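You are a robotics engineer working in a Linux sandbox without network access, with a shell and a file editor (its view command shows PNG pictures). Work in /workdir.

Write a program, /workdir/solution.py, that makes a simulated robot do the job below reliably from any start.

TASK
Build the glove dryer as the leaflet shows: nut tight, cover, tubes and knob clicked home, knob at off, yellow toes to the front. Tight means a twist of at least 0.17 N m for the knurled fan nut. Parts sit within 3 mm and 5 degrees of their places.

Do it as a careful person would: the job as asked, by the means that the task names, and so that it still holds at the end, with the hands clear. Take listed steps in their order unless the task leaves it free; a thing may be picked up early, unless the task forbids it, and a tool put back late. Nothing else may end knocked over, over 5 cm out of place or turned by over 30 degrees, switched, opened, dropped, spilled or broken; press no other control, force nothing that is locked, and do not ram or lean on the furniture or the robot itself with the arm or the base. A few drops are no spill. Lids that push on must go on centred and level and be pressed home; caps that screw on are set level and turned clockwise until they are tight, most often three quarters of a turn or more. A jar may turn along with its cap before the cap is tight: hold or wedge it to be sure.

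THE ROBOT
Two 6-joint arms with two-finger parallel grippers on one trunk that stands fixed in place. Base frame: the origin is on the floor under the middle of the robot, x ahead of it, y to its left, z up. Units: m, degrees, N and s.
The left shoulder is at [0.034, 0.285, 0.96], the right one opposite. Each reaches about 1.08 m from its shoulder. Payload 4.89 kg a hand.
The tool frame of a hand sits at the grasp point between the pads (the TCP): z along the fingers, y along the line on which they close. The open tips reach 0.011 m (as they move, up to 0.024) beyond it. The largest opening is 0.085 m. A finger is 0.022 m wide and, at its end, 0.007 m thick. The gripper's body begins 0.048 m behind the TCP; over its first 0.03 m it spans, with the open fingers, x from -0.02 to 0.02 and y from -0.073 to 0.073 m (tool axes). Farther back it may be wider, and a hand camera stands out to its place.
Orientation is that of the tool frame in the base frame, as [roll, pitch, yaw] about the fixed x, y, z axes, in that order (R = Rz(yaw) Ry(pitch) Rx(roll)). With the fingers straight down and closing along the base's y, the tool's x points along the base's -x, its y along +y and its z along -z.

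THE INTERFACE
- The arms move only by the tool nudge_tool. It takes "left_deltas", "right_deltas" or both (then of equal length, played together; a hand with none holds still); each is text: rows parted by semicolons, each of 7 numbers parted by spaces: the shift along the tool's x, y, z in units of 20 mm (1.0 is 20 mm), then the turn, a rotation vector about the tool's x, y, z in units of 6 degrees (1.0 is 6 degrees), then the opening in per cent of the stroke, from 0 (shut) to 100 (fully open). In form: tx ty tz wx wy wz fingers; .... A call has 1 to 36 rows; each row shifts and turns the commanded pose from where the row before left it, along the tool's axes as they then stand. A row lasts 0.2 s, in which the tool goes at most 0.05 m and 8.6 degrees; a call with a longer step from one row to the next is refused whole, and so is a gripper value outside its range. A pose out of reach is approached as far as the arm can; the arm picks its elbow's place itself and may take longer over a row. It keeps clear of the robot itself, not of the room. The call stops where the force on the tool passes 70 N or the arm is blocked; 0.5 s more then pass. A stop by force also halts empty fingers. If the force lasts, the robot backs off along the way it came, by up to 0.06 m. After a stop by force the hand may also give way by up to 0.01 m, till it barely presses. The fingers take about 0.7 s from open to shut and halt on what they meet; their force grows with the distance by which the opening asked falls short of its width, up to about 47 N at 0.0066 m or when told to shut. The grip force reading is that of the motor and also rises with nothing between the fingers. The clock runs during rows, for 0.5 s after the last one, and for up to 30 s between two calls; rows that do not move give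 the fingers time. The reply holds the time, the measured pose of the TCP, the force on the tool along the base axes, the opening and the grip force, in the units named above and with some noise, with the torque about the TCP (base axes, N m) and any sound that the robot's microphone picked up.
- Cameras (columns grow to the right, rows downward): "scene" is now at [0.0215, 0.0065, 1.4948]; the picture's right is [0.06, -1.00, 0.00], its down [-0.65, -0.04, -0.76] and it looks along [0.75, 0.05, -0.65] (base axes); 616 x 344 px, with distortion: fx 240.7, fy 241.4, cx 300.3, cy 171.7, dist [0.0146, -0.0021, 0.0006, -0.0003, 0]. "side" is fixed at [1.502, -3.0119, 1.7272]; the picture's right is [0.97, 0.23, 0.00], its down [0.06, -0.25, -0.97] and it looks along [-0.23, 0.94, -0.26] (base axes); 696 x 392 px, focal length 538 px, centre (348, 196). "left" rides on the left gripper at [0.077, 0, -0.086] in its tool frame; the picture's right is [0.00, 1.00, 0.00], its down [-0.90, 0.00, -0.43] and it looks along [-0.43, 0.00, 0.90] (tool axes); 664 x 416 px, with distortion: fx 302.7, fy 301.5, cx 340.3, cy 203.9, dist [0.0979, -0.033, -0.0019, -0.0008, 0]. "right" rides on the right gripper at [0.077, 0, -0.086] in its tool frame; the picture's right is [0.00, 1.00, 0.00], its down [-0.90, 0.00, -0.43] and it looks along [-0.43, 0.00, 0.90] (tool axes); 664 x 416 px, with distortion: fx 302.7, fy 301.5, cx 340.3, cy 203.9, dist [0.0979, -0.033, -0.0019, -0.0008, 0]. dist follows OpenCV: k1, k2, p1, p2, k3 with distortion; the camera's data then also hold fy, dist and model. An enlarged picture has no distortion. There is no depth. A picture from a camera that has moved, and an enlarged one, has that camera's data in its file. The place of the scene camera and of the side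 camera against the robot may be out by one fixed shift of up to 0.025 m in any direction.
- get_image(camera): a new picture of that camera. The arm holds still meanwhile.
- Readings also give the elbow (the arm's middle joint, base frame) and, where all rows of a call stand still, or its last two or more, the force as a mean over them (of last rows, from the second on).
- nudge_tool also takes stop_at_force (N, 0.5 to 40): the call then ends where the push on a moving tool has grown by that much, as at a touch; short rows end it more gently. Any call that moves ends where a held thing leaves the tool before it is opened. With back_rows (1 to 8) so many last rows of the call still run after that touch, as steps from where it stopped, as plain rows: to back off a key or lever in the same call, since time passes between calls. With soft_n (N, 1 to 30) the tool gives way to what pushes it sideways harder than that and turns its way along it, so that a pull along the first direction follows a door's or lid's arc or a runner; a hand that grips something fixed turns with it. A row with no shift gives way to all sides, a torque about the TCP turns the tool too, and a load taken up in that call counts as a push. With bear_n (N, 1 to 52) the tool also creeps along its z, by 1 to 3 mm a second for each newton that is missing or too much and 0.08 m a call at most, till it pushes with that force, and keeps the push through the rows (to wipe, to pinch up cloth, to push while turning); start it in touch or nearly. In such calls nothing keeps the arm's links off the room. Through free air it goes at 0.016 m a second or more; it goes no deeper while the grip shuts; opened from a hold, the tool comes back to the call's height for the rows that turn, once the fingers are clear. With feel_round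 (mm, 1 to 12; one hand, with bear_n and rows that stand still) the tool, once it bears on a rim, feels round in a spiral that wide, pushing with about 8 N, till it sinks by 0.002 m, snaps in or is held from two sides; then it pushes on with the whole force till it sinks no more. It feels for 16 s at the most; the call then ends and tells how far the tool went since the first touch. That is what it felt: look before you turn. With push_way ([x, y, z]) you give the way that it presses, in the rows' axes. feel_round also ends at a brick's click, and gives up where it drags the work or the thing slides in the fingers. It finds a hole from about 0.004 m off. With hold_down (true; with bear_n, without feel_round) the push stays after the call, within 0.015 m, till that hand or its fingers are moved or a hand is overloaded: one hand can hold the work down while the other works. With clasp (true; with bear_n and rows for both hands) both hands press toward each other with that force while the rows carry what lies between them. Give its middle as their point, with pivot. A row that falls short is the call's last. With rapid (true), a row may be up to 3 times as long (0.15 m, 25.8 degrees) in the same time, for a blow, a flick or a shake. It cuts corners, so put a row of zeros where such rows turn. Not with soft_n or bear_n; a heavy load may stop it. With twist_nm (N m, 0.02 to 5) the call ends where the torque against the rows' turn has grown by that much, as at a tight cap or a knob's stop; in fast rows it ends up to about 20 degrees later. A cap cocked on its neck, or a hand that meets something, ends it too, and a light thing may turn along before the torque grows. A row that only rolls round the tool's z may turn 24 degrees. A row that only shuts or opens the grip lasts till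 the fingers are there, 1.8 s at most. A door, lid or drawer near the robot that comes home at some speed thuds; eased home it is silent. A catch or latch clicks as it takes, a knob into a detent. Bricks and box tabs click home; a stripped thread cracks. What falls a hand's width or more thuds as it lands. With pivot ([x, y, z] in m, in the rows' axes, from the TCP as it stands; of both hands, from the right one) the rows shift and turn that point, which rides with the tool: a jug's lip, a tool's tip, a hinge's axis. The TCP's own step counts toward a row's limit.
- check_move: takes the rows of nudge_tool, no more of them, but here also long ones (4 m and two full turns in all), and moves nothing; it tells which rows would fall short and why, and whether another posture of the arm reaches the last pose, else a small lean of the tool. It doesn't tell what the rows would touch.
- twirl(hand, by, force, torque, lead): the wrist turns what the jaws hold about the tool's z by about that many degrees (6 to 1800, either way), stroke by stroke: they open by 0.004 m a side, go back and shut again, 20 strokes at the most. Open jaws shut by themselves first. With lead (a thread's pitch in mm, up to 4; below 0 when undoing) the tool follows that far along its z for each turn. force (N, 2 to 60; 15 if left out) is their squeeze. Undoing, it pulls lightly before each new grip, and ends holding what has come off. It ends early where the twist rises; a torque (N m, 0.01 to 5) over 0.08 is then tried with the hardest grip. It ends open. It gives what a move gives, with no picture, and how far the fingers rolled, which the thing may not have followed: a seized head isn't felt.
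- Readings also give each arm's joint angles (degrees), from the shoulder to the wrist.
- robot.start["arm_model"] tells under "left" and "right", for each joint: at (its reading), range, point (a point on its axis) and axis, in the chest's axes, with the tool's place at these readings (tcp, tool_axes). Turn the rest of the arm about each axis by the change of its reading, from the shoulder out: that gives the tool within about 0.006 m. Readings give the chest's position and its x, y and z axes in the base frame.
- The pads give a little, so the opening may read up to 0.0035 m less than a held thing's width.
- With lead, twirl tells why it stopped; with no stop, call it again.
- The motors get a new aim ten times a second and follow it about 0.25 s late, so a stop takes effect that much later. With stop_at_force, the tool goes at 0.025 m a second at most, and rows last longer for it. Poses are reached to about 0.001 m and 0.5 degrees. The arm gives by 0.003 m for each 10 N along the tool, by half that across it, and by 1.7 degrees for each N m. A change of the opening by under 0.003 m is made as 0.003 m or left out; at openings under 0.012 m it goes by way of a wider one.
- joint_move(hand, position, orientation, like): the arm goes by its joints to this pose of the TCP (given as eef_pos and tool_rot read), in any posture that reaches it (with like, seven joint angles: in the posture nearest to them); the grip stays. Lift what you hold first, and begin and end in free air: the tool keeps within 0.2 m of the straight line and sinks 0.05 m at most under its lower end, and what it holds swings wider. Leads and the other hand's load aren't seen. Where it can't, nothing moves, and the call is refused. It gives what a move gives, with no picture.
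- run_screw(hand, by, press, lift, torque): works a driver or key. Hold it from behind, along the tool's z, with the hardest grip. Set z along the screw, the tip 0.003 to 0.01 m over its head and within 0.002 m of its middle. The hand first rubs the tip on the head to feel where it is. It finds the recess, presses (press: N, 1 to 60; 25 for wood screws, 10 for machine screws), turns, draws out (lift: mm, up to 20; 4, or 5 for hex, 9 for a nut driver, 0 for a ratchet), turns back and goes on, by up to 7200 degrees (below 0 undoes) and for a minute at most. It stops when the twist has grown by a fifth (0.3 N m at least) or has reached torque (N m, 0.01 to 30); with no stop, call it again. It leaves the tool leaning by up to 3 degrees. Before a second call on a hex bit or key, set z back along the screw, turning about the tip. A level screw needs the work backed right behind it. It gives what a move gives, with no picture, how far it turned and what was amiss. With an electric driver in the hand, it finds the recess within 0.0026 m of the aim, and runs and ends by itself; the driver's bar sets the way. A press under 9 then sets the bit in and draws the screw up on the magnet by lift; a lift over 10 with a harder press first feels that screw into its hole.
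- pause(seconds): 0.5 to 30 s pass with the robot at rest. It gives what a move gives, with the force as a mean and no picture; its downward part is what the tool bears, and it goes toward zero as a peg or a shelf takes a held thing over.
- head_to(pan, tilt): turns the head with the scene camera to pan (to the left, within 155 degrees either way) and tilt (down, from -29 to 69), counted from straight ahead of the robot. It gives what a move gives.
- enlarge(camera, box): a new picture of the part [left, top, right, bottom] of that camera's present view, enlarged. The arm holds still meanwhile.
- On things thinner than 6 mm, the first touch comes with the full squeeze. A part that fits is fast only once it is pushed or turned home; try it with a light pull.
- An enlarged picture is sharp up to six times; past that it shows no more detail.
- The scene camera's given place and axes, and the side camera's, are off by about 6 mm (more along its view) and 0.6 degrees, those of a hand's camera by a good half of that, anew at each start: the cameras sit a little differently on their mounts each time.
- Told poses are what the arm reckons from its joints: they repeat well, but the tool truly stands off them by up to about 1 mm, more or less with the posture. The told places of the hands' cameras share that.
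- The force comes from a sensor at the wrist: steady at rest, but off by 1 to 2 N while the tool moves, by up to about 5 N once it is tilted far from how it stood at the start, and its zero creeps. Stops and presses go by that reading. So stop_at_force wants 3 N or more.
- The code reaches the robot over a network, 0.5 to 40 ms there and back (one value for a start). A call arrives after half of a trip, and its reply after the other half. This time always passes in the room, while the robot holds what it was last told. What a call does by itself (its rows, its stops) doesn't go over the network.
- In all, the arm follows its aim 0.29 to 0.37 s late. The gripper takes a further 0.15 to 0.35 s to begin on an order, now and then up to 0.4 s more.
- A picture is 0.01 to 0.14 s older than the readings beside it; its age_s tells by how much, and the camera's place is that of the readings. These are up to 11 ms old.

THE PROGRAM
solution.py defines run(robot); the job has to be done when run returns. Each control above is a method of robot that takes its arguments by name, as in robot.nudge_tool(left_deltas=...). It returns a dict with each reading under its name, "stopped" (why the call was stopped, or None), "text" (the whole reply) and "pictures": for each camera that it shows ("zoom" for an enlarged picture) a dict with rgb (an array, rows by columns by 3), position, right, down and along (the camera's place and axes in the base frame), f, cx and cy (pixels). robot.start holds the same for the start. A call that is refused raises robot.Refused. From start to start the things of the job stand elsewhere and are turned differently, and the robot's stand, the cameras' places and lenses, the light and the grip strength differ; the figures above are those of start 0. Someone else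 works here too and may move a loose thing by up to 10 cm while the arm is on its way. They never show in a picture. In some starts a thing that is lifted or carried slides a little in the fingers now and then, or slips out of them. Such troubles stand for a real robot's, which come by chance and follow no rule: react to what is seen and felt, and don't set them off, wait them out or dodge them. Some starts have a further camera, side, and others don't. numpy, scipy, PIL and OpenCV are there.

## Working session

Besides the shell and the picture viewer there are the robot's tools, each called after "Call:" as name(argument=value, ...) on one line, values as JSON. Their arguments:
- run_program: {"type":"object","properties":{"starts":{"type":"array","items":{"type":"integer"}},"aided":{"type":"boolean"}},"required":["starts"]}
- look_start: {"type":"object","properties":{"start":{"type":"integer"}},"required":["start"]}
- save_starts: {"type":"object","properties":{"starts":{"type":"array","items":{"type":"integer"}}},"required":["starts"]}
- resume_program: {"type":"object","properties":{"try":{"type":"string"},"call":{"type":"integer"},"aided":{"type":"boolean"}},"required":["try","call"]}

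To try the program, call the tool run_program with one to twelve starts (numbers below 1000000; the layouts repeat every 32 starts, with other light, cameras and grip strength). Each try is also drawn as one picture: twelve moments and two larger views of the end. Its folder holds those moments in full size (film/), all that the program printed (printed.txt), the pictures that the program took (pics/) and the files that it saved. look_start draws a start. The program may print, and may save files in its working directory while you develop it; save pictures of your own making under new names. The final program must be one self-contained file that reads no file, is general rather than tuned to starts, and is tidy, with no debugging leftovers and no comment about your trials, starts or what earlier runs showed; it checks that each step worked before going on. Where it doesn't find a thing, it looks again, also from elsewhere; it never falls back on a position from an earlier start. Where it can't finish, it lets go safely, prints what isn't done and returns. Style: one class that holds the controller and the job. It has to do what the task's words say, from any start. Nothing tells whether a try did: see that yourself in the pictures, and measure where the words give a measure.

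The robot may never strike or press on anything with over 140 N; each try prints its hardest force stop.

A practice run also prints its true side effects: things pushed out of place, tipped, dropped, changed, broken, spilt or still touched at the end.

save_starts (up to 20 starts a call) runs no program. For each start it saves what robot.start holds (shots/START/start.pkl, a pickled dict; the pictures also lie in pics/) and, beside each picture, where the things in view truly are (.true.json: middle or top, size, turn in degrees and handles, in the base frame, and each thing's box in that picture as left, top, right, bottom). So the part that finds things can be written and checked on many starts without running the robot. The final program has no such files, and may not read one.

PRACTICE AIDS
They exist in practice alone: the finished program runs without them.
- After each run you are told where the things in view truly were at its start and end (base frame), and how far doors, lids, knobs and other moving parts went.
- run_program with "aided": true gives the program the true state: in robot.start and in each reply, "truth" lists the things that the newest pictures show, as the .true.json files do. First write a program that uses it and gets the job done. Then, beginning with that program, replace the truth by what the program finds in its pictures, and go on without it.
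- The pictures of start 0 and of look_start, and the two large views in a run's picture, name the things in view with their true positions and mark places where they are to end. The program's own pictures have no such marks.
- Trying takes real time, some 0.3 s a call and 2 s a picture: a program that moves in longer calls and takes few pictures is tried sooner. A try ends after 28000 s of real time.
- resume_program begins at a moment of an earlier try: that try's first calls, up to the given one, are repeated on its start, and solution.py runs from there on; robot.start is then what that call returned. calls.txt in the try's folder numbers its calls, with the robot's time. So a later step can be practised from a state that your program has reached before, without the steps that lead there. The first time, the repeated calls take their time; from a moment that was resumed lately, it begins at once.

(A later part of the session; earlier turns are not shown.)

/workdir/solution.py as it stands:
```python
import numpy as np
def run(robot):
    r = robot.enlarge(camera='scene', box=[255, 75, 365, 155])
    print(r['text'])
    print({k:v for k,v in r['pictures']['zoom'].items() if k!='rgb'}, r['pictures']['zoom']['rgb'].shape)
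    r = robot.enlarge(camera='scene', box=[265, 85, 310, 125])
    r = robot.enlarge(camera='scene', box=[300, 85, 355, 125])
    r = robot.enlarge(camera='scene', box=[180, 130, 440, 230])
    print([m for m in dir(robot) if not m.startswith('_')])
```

View /tmp/m0.png

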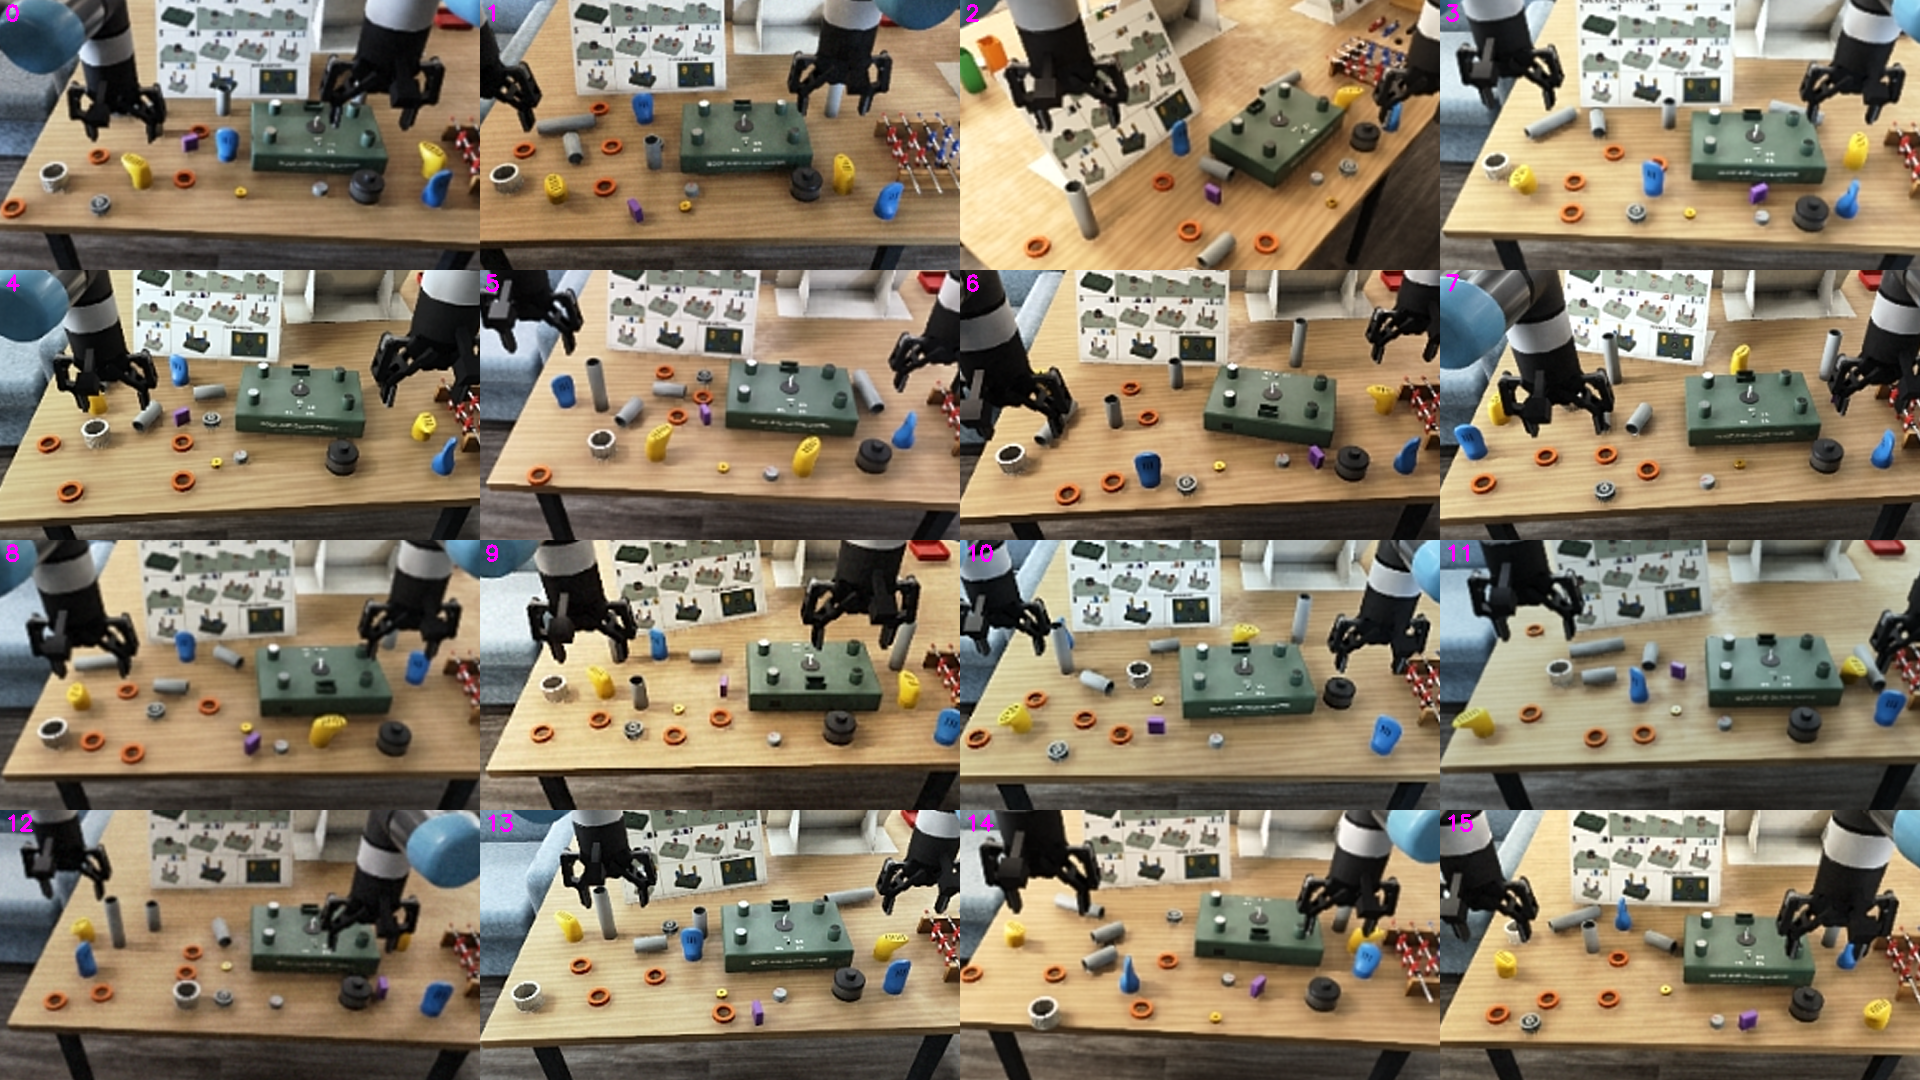

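View /tmp/m1.png

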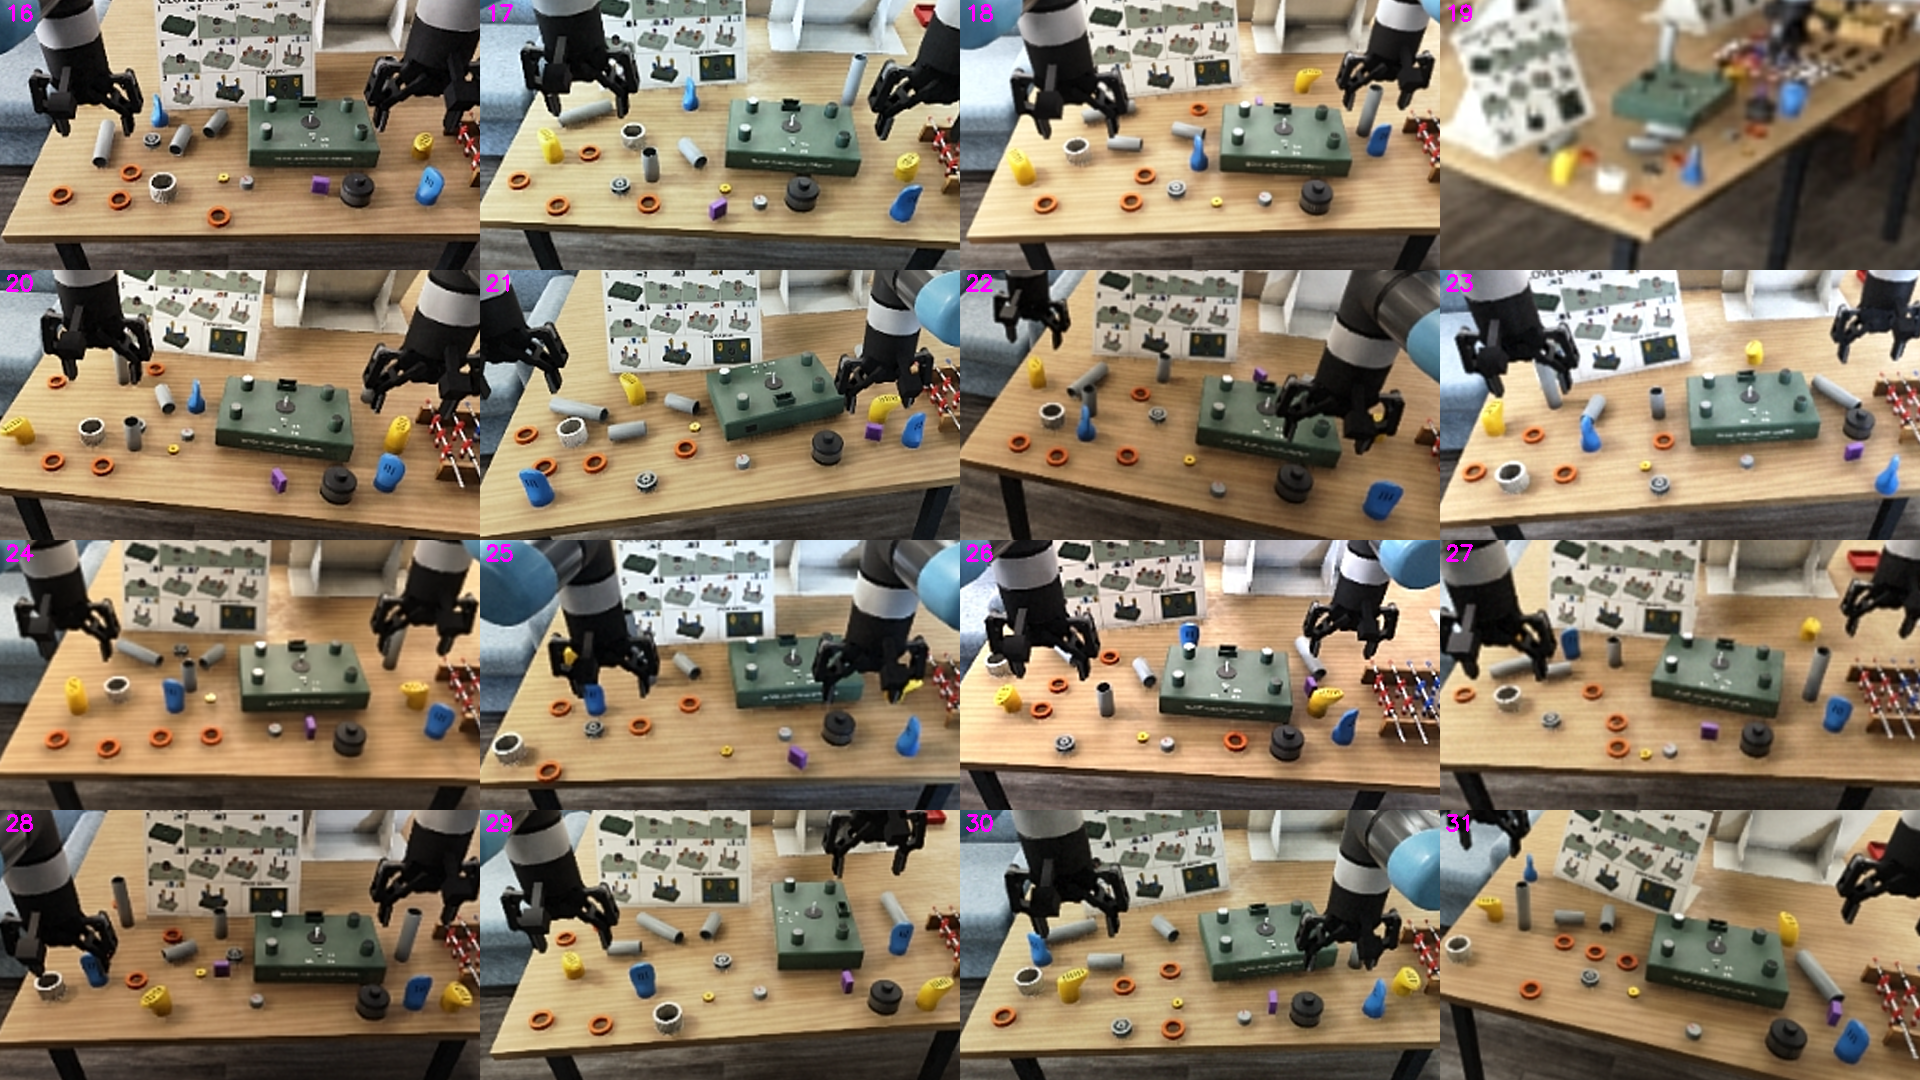

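```bash
mkdir -p /workdir/dev && cd /workdir
cat > dev/lib0.py <<'E'
import time, os, pickle
import numpy as np
from scipy.spatial.transform import Rotation as Rot

def unit(v):
    v=np.asarray(v,float); return v/np.linalg.norm(v)

def tool_R(yaw=0., tilt=0., roll=0.):
    """tool pointing down, tilted toward heading yaw; roll 0: camera on the near/under side"""
    R0=np.diag([-1.,1,-1])
    return Rot.from_euler('z',yaw,degrees=True).as_matrix()@Rot.from_euler('y',-tilt,degrees=True).as_matrix()@R0@Rot.from_euler('z',roll,degrees=True).as_matrix()

CAM=np.array([0.077,0,-0.086]); ALONG=unit([-0.43,0,0.90])
class Dev:
    def __init__(s,robot):
        s.r=robot; s.last=robot.start; s.grip={'left':100,'right':100}; s.log=[]
    def pose(s,h):
        return np.array(s.last[h+'_eef_pos']),Rot.from_euler('xyz',s.last[h+'_tool_rot'],degrees=True).as_matrix()
    def call(s,name,**k):
        t=time.time(); r=getattr(s.r,name)(**k)
        if 'left_eef_pos' in r: s.last=r
        s.dt=time.time()-t
        return r
    def rows(s,h,way,v=0.045,w=8.0):
        p,R=s.pose(h); rows=[]
        for p1,R1 in way:
            p1=np.array(p1,float); R1=R if R1 is None else R1
            rv=Rot.from_matrix(R.T@R1).as_rotvec()
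            n=int(max(1,np.ceil(np.linalg.norm(p1-p)/v),np.ceil(np.degrees(np.linalg.norm(rv))/w)))
            dp=(p1-p)/n; dR=Rot.from_rotvec(rv/n).as_matrix()
            for i in range(n):
                rows.append(list(R.T@dp/0.02)+list(np.degrees(rv/n)/6)+[s.grip[h]])
                R=R@dR
            p=p1
        return rows
    def send(s,h,rows,**k):
        for i in range(0,len(rows),36):
            r=s.call('nudge_tool',**{h+'_deltas':';'.join(' '.join('%.4f'%x for x in row) for row in rows[i:i+36])},**k)
            if r['stopped']: break
        return r
    def go(s,h,p,R=None,v=0.045,w=8.0,**k):
        r=s.send(h,s.rows(h,[(p,R)],v,w),**k)
        pp,RR=s.pose(h)
        print('go',h,np.round(p,4),'err',np.round((pp-p)*1000,1),'ang',None if R is None else round(np.degrees(Rot.from_matrix(R.T@RR).magnitude()),2),'t',r['t'],'dt %.1f'%s.dt,r['stopped'],s.last[h+'_joint angles'],'F',s.last[h+'_contact_force'],list(r.get('pictures',{})))
        return r
    def fingers(s,h,pc,n=1):
        s.grip[h]=pc
        r=s.send(h,[[0]*6+[pc]]*n)
        print('fingers',h,pc,r[h+'_grip_width'],r[h+'_grasp_force'],r['t'])
        return r
    def aim(s,h,target,R,dist):
        return s.go(h,np.array(target)-R@(CAM+ALONG*dist),R)
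    def zoom(s,cam,point=None,k=3.,pic=None):
        if cam in('left','right'):
            p,R=s.pose(cam); c=p+R@CAM
            d=R.T@(np.array(point)-c); z=d@ALONG
            u=340.3+302.7*d[1]/z; v=203.9+301.5*(d@np.cross(ALONG,[0,1,0]))/z
            W,H=664,416
        u=np.clip(u,W/2/k,W-W/2/k); v=np.clip(v,H/2/k,H-H/2/k)
        r=s.call('enlarge',camera=cam,box=[int(round(x)) for x in(u-W/2/k,v-H/2/k,u+W/2/k,v+H/2/k)])
        print('zoom',cam,'dt %.1f'%s.dt,r['text'][:100].replace('\n',' '))
        return r['pictures']['zoom']
E
cat > dev/e1.py <<'E'
def run(robot):
    d=Dev(robot)
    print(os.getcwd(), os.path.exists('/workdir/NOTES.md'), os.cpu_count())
    print(robot.start.get('truth'))
    r=d.go('right',[0.55,-0.35,1.1],tool_R(0,0))
    print(r['text']); print(r.keys())
    R=tool_R(-10,35)
    tgt=[1.17,0.02,0.86]
    d.aim('left',tgt,R,0.55)
    r=d.call('get_image',camera='left'); print(r['text'], d.dt, r.keys())
    for b in ([240,100,460,238],[240,200,460,338],[240,130,350,199],[340,130,450,199],[240,190,350,259],[340,190,450,259]):
        r=d.call('enlarge',camera='left',box=b); print(d.dt,r['text'])
    print(r.keys())
    r=d.call('check_move',left_deltas='0 0 20 0 0 0 100'); print(r['text'],r.keys())
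E
cat > dev/mk.sh <<'E'
#!/bin/bash
cd /workdir; cat dev/lib0.py dev/$1.py > solution.py
E
chmod +x dev/mk.sh; dev/mk.sh e1
```

```text
(no output)
```

Call:
run_program(starts=[0], aided=true)

```text
start 0: the program ran to its end; ended at 4 s after 10 calls; force stops 0; side effects: none; picture: runs/005_start0/film.png
truly, at the start (base frame, m): glove dryer base middle [0.881, -0.188, 0.787], turned -90.0 degrees; fan middle [0.661, 0.283, 0.749], turned -28.0 degrees; air filter middle [0.728, 0.401, 0.759], turned 95.0 degrees; scent cartridge middle [0.857, 0.11, 0.76], turned -65.0 degrees; seal collar middle [0.646, 0.467, 0.746], turned -117.0 degrees; boot nozzle middle [0.748, 0.219, 0.77], turned 150.0 degrees; seal collar middle [0.918, 0.093, 0.746], turned 14.0 degrees; boot nozzle middle [0.814, -0.444, 0.77], turned 122.0 degrees; seal collar middle [0.748, 0.113, 0.746], turned 139.0 degrees; glove nozzle middle [0.837, 0.019, 0.781], turned 79.0 degrees; seal collar middle [0.815, 0.326, 0.746], turned -125.0 degrees; glove nozzle middle [0.72, -0.428, 0.781], turned -69.0 degrees; knurled fan nut middle [0.713, -0.015, 0.745], turned 147.0 degrees; fan cover middle [0.73, -0.287, 0.77], turned -179.0 degrees; timer knob middle [0.733, -0.19, 0.748], turned -44.0 degrees; long air tube middle [0.988, 0.259, 0.758], turned -174.0 degrees
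truly, at the end (base frame, m): glove dryer base middle [0.881, -0.188, 0.787], turned -90.0 degrees; fan middle [0.661, 0.283, 0.749], turned -28.0 degrees; air filter middle [0.728, 0.401, 0.759], turned 95.0 degrees; scent cartridge middle [0.857, 0.11, 0.76], turned -65.0 degrees; seal collar middle [0.646, 0.467, 0.746], turned -117.0 degrees; boot nozzle middle [0.748, 0.219, 0.77], turned 150.0 degrees; seal collar middle [0.918, 0.093, 0.746], turned 14.0 degrees; boot nozzle middle [0.814, -0.444, 0.77], turned 122.0 degrees; seal collar middle [0.748, 0.113, 0.746], turned 139.0 degrees; glove nozzle middle [0.837, 0.019, 0.781], turned 79.0 degrees; seal collar middle [0.815, 0.326, 0.746], turned -125.0 degrees; glove nozzle middle [0.72, -0.428, 0.781], turned -69.0 degrees; knurled fan nut middle [0.713, -0.015, 0.745], turned 147.0 degrees; fan cover middle [0.73, -0.287, 0.77], turned -179.0 degrees; timer knob middle [0.733, -0.19, 0.748], turned -44.0 degrees; long air tube middle [0.988, 0.259, 0.758], turned -174.0 degrees
re': [0.733, -0.19, 0.748], 'size': [0.031, 0.029, 0.016], 'yaw': -44.0, 'tilt': 0, 'foot_top_z': [0.74, 0.756]}, {'name': 'long air tube', 'centre': [0.988, 0.259, 0.758], 'size': [0.036, 0.036, 0.14], 'yaw': -174.0, 'tilt': 90, 'foot_top_z': [0.74, 0.776]}]
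go right [ 0.55 -0.35  1.1 ] err [-0.4 -0.5  0.2] ang 0.36 t 1.5 dt 1.1 None [-7.8, -1.8, 0.0, 98.1, 96.2, 89.7, -7.6] F [-0.1, -0.1, -0.7] []
t: 1.5
left_eef_pos: [0.5836, 0.1818, 1.0124]
left_tool_rot: [179.9, -0.1, 179.8]
left_contact_force: [-0.2, 0.7, 0.0]
left_wrist_torque: [-0.1, -0.03, 0.01]
left_grip_width: 0.0853
left_grasp_force: 0.0
left_joint angles: [11.0, 11.8, 0.0, 96.2, 108.0, 90.1, 10.8]
left_elbow: [0.144, 0.396, 1.3761]
right_eef_pos: [0.5496, -0.3505, 1.1002]
right_tool_rot: [179.7, 0.0, 179.8]
right_contact_force: [-0.1, -0.1, -0.7]
right_wrist_torque: [0.01, 0.0, 0.0]
right_grip_width: 0.0853
right_grasp_force: 0.1
right_joint angles: [-7.8, -1.8, 0.0, 98.1, 96.2, 89.7, -7.6]
right_elbow: [0.0472, -0.4111, 1.3848]
right joints allow a turn about the tool's z of: [180.0, -160.0]
chest position: [0.0, -0.0001, 0.9599]
chest axes: [[1.0, -0.0001, 0.0], [0.0001, 1.0, 0.0001], [0.0, -0.0001, 1.0]]
head pan, tilt: [3.5, 40.9]
dict_keys(['stopped', 'text', 't', 'left_eef_pos', 'left_tool_rot', 'left_contact_force', 'left_wrist_torque', 'left_grip_width', 'left_grasp_force', 'left_joint angles', 'left_elbow', 'right_eef_pos', 'right_tool_rot', 'right_contact_force', 'right_wrist_torque', 'right_grip_width', 'right_grasp_force', 'right_joint angles', 'right_elbow', "right joints allow a turn about the tool's z of", 'chest position', 'chest axes', 'head pan, tilt', 'truth', 'pictures'])
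go left [0.8091 0.0836 1.1042] err [ 0.   0.2 -0.6] ang 0.2 t 3.6 dt 1.4 None [15.8, 29.5, 0.0, 73.1, 137.6, 93.4, 4.8] F [-0.8, 0.1, -0.3] []
taken 1.752443552017212 dict_keys(['stopped', 'text', 'taken', 'truth', 'pictures'])
0.7823894023895264 3.03 times; it has an f, cx and cy of its own
1.113361120223999 3.04 times; it has an f, cx and cy of its own
0.6800098419189453 6.02 times; it has an f, cx and cy of its own
0.6341667175292969 6.02 times; it has an f, cx and cy of its own
0.8175332546234131 6.00 times; it has an f, cx and cy of its own
0.7365913391113281 6.00 times; it has an f, cx and cy of its own
dict_keys(['stopped', 'text', '6.00 times; it has an f, cx and cy of its own', 'truth', 'pictures'])
every row is in reach dict_keys(['stopped', 'text', 'every row is in reach', 'truth', 'pictures'])
```

```bash
cd /workdir; ls runs/*/pics | tail -30
```

```text
002_zoom.json
002_zoom.png
003_zoom.json
003_zoom.png
004_zoom.json
004_zoom.png

runs/005_start0/pics:
000_left.json
000_left.png
000_right.json
000_right.png
000_scene.json
000_scene.png
000_side.json
000_side.png
003_left.json
003_left.png
004_zoom.json
004_zoom.png
005_zoom.json
005_zoom.png
006_zoom.json
006_zoom.png
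007_zoom.json
007_zoom.png
008_zoom.json
008_zoom.png
009_zoom.json
009_zoom.png
```

```bash
cd /workdir && head -c 200 runs/005_start0/printed.txt; cat > dev/sheet.py <<'E'
import sys,glob,cv2,numpy as np
# sheet.py out cols scale files...
out,cols,sc=sys.argv[1],int(sys.argv[2]),float(sys.argv[3])
ims=[]
for f in sys.argv[4:]:
    rot=f.startswith('R:'); f=f[2:] if rot else f
    im=cv2.imread(f)
    if rot: im=im[::-1,::-1].copy()
    im=cv2.resize(im,None,fx=sc,fy=sc,interpolation=cv2.INTER_AREA if sc<1 else cv2.INTER_CUBIC)
    cv2.putText(im,f.split('/')[-1][:-4],(3,14),0,0.5,(255,0,255),1); ims.append(im)
h=max(i.shape[0] for i in ims); w=max(i.shape[1] for i in ims)
W=np.zeros((h*((len(ims)+cols-1)//cols),w*cols,3),np.uint8)
for k,i in enumerate(ims): W[k//cols*h:k//cols*h+i.shape[0],k%cols*w:k%cols*w+i.shape[1]]=i
cv2.imwrite(out,W)
E
python3 dev/sheet.py /tmp/a.png 2 1 $(for f in runs/005_start0/pics/00{3_left,4_zoom,5_zoom,6_zoom}.png; do echo R:$f; done)
```

```text
/workdir/runs/005_start0 True 2
[{'name': 'glove dryer base', 'centre': [0.881, -0.188, 0.787], 'size': [0.3, 0.2, 0.094], 'yaw': -90.0, 'tilt': 0, 'foot_top_z': [0.74, 0.834]}, {'name': 'fan', 'centr
```

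View /tmp/a.png

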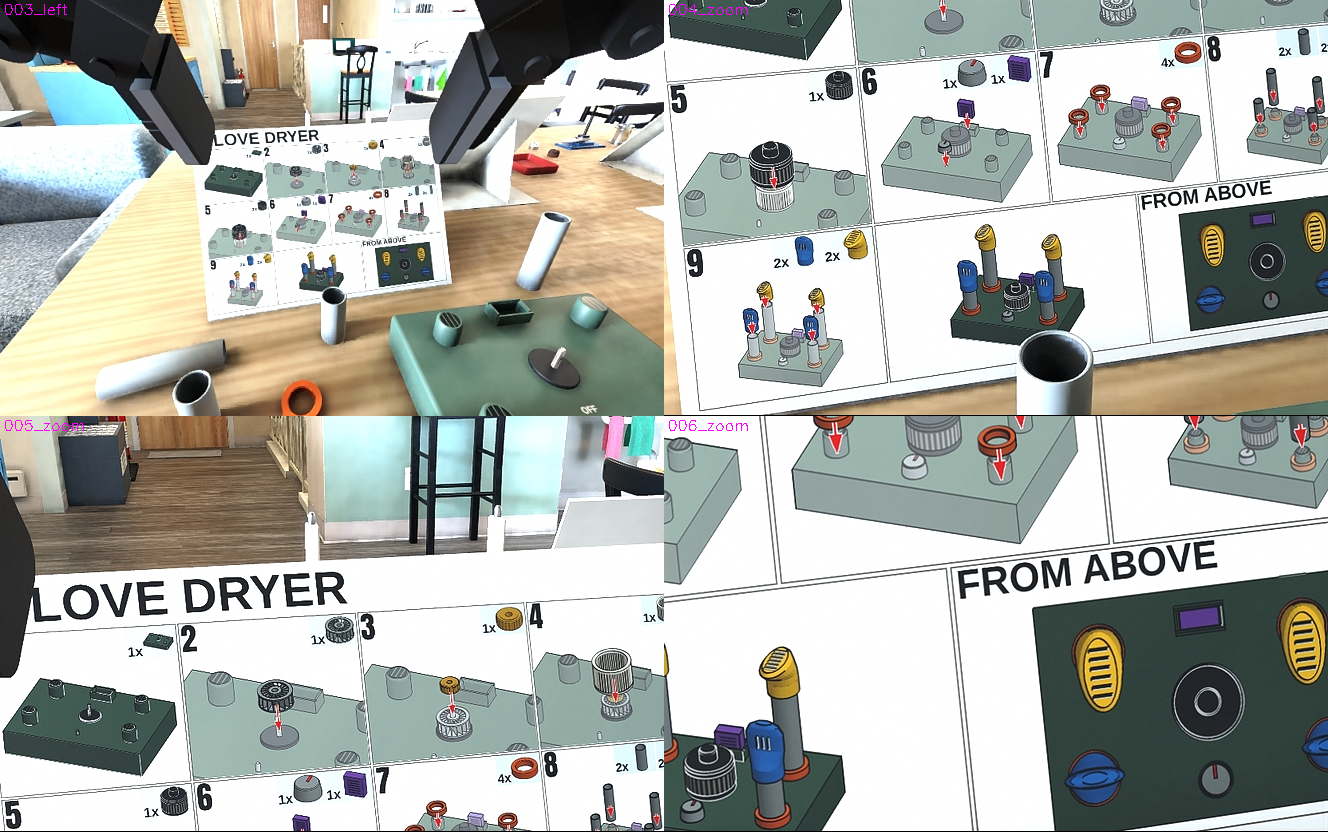

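```bash
cd /workdir && cat > dev/e2.py <<'E'
def run(robot):
    d=Dev(robot)
    def look(h,tgt,yaw,tilt,dist,ks,extra=()):
        R=tool_R(yaw,tilt)
        d.aim(h,tgt,R,dist)
        for k in ks: d.zoom(h,tgt,k)
        for p,k in extra: d.zoom(h,p,k)
    B=np.array([0.881,-0.188,0.80])
    look('right',B,0,-10,0.36,[1.,2.],[(B+[0,0,0.02],6),(B+[-0.06,0,0.0],6),(B+[0.07,0,0.0],6),(B+[-0.05,0.1,0.0],6)])
    look('right',B,15,35,0.32,[1.,2.],[(B+[0,0,0.02],6),(B+[-0.06,0,0.0],6),(B+[0.07,0,0.0],6),(B+[-0.05,0.1,0.0],6)])
    look('right',[0.73,-0.287,0.77],0,25,0.28,[3.],[([0.733, -0.19, 0.748],6),([0.72, -0.428, 0.781],3)])
    look('right',[0.733, -0.19, 0.748],0,-20,0.26,[6.],[([0.73,-0.287,0.77],3),([0.713, -0.015, 0.745],6)])
    d.go('right',[0.55,-0.35,1.1],tool_R(0,0))
    look('left',[0.661, 0.283, 0.749],0,-20,0.24,[5.],[([0.728, 0.401, 0.759],3),([0.748, 0.219, 0.77],3)])
    look('left',[0.661, 0.283, 0.749],0,25,0.26,[5.],[([0.728, 0.401, 0.759],4),([0.748, 0.219, 0.77],3)])
    look('left',[0.748, 0.113, 0.746],0,25,0.26,[5.],[([0.857, 0.11, 0.76],6),([0.837, 0.019, 0.781],3),([0.713, -0.015, 0.745],6)])
    d.go('left',[0.55,0.1,1.1],tool_R(-90,50))
    d.call('get_image',camera='left')
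    d.call('get_image',camera='scene')
    d.go('right',[0.55,-0.25,1.1],tool_R(90,0))
    d.call('get_image',camera='left')
E
dev/mk.sh e2
```

```text
(no output)
```

Call:
run_program(starts=[0])

```text
start 0: the program ran to its end; ended at 23 s after 41 calls; force stops 0; side effects: none; picture: runs/006_start0/film.png
truly, at the start (base frame, m): glove dryer base middle [0.881, -0.188, 0.787], turned -90.0 degrees; fan middle [0.661, 0.283, 0.749], turned -28.0 degrees; air filter middle [0.728, 0.401, 0.759], turned 95.0 degrees; scent cartridge middle [0.857, 0.11, 0.76], turned -65.0 degrees; seal collar middle [0.646, 0.467, 0.746], turned -117.0 degrees; boot nozzle middle [0.748, 0.219, 0.77], turned 150.0 degrees; seal collar middle [0.918, 0.093, 0.746], turned 14.0 degrees; boot nozzle middle [0.814, -0.444, 0.77], turned 122.0 degrees; seal collar middle [0.748, 0.113, 0.746], turned 139.0 degrees; glove nozzle middle [0.837, 0.019, 0.781], turned 79.0 degrees; seal collar middle [0.815, 0.326, 0.746], turned -125.0 degrees; glove nozzle middle [0.72, -0.428, 0.781], turned -69.0 degrees; knurled fan nut middle [0.713, -0.015, 0.745], turned 147.0 degrees; fan cover middle [0.73, -0.287, 0.77], turned -179.0 degrees; timer knob middle [0.733, -0.19, 0.748], turned -44.0 degrees; long air tube middle [0.988, 0.259, 0.758], turned -174.0 degrees
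truly, at the end (base frame, m): glove dryer base middle [0.881, -0.188, 0.787], turned -90.0 degrees; fan middle [0.661, 0.283, 0.749], turned -28.0 degrees; air filter middle [0.728, 0.401, 0.759], turned 95.0 degrees; scent cartridge middle [0.857, 0.11, 0.76], turned -65.0 degrees; seal collar middle [0.646, 0.467, 0.746], turned -117.0 degrees; boot nozzle middle [0.748, 0.219, 0.77], turned 150.0 degrees; seal collar middle [0.918, 0.093, 0.746], turned 14.0 degrees; boot nozzle middle [0.814, -0.444, 0.77], turned 122.0 degrees; seal collar middle [0.748, 0.113, 0.746], turned 139.0 degrees; glove nozzle middle [0.837, 0.019, 0.781], turned 79.0 degrees; seal collar middle [0.815, 0.326, 0.746], turned -125.0 degrees; glove nozzle middle [0.72, -0.428, 0.781], turned -69.0 degrees; knurled fan nut middle [0.713, -0.015, 0.745], turned 147.0 degrees; fan cover middle [0.73, -0.287, 0.77], turned -179.0 degrees; timer knob middle [0.733, -0.19, 0.748], turned -44.0 degrees; long air tube middle [0.988, 0.259, 0.758], turned -174.0 degrees
cy of its own
zoom right dt 1.0 2.01 times; it has an f, cx and cy of its own
zoom right dt 0.8 6.00 times; it has an f, cx and cy of its own
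zoom right dt 0.8 5.93 times; it has an f, cx and cy of its own
zoom right dt 0.8 5.92 times; it has an f, cx and cy of its own
zoom right dt 0.9 5.93 times; it has an f, cx and cy of its own
go right [ 0.62   -0.287   0.9026] err [-0.1  0.4 -0.2] ang 0.22 t 6.8 dt 0.9 None [-0.1, 14.4, 0.0, 123.9, 163.4, 89.9, -0.1] F [0.1, 0.4, 0.7] []
zoom right dt 1.0 2.99 times; it has an f, cx and cy of its own
zoom right dt 1.0 5.93 times; it has an f, cx and cy of its own
zoom right dt 1.1 3.02 times; it has an f, cx and cy of its own
go right [ 0.7509 -0.19    0.8996] err [ 0.7  0.2 -0.6] ang 0.28 t 8.9 dt 1.5 None [7.1, 48.8, 0.0, 52.8, 81.5, 87.8, 6.7] F [-0.7, -1.1, -0.7] []
zoom right dt 0.9 6.00 times; it has an f, cx and cy of its own
zoom right dt 0.9 2.99 times; it has an f, cx and cy of its own
zoom right dt 1.1 6.13 times; it has an f, cx and cy of its own
go right [ 0.55 -0.35  1.1 ] err [ 0.1 -0.3  0.3] ang 0.17 t 11.3 dt 1.5 None [-7.6, -1.9, 0.0, 98.1, 96.4, 89.9, -7.5] F [0.3, -0.5, -0.7] []
go left [0.6808 0.283  0.8807] err [-0.5  0.2 -0. ] ang 0.43 t 13.0 dt 1.6 None [0.1, 36.4, 0.0, 77.6, 93.8, 89.6, 0.0] F [-0.7, 0.1, 0.7] []
zoom left dt 0.9 4.93 times; it has an f, cx and cy of its own
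zoom left dt 0.8 3.06 times; it has an f, cx and cy of its own
zoom left dt 0.8 3.06 times; it has an f, cx and cy of its own
go left [0.5664 0.283  0.8688] err [ 0.3  0.3 -0. ] ang 0.41 t 15.0 dt 1.3 None [0.6, 13.6, 0.0, 133.2, 171.9, 90.6, 0.6] F [0.2, -0.2, -0.3] []
zoom left dt 0.9 4.99 times; it has an f, cx and cy of its own
zoom left dt 0.9 4.01 times; it has an f, cx and cy of its own
zoom left dt 0.9 3.05 times; it has an f, cx and cy of its own
go left [0.6534 0.113  0.8658] err [-1.  -0.6 -0.3] ang 0.27 t 17.0 dt 1.3 None [18.7, 28.9, 0.0, 108.3, 160.7, 97.8, 16.9] F [-0.2, 1.0, 0.0] []
zoom left dt 1.2 4.99 times; it has an f, cx and cy of its own
zoom left dt 0.8 6.01 times; it has an f, cx and cy of its own
zoom left dt 0.8 3.05 times; it has an f, cx and cy of its own
zoom left dt 0.9 6.09 times; it has an f, cx and cy of its own
go left [0.55 0.1  1.1 ] err [-1.   0.3 -0.3] ang 0.46 t 20.3 dt 2.2 None [0.0, 2.4, 0.0, 106.9, 110.0, 40.1, -89.8] F [-0.3, -2.9, 1.8] []
go right [ 0.55 -0.25  1.1 ] err [-0.1  0.  -0.6] ang 0.37 t 23.4 dt 2.2 None [4.2, 1.7, 0.0, 94.6, 96.0, 90.0, -85.6] F [0.3, 0.0, -0.1] []
```

```bash
cd /workdir && F=($(ls runs/006_start0/pics/*.png | grep -v 000_)); echo ${#F[@]}; R(){ for f in "$@"; do echo R:$f; done; }; python3 dev/sheet.py /tmp/a.png 3 1 $(R ${F[@]:0:12}); python3 dev/sheet.py /tmp/b.png 4 0.75 $(R ${F[@]:12:19})
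```

```text
31
```

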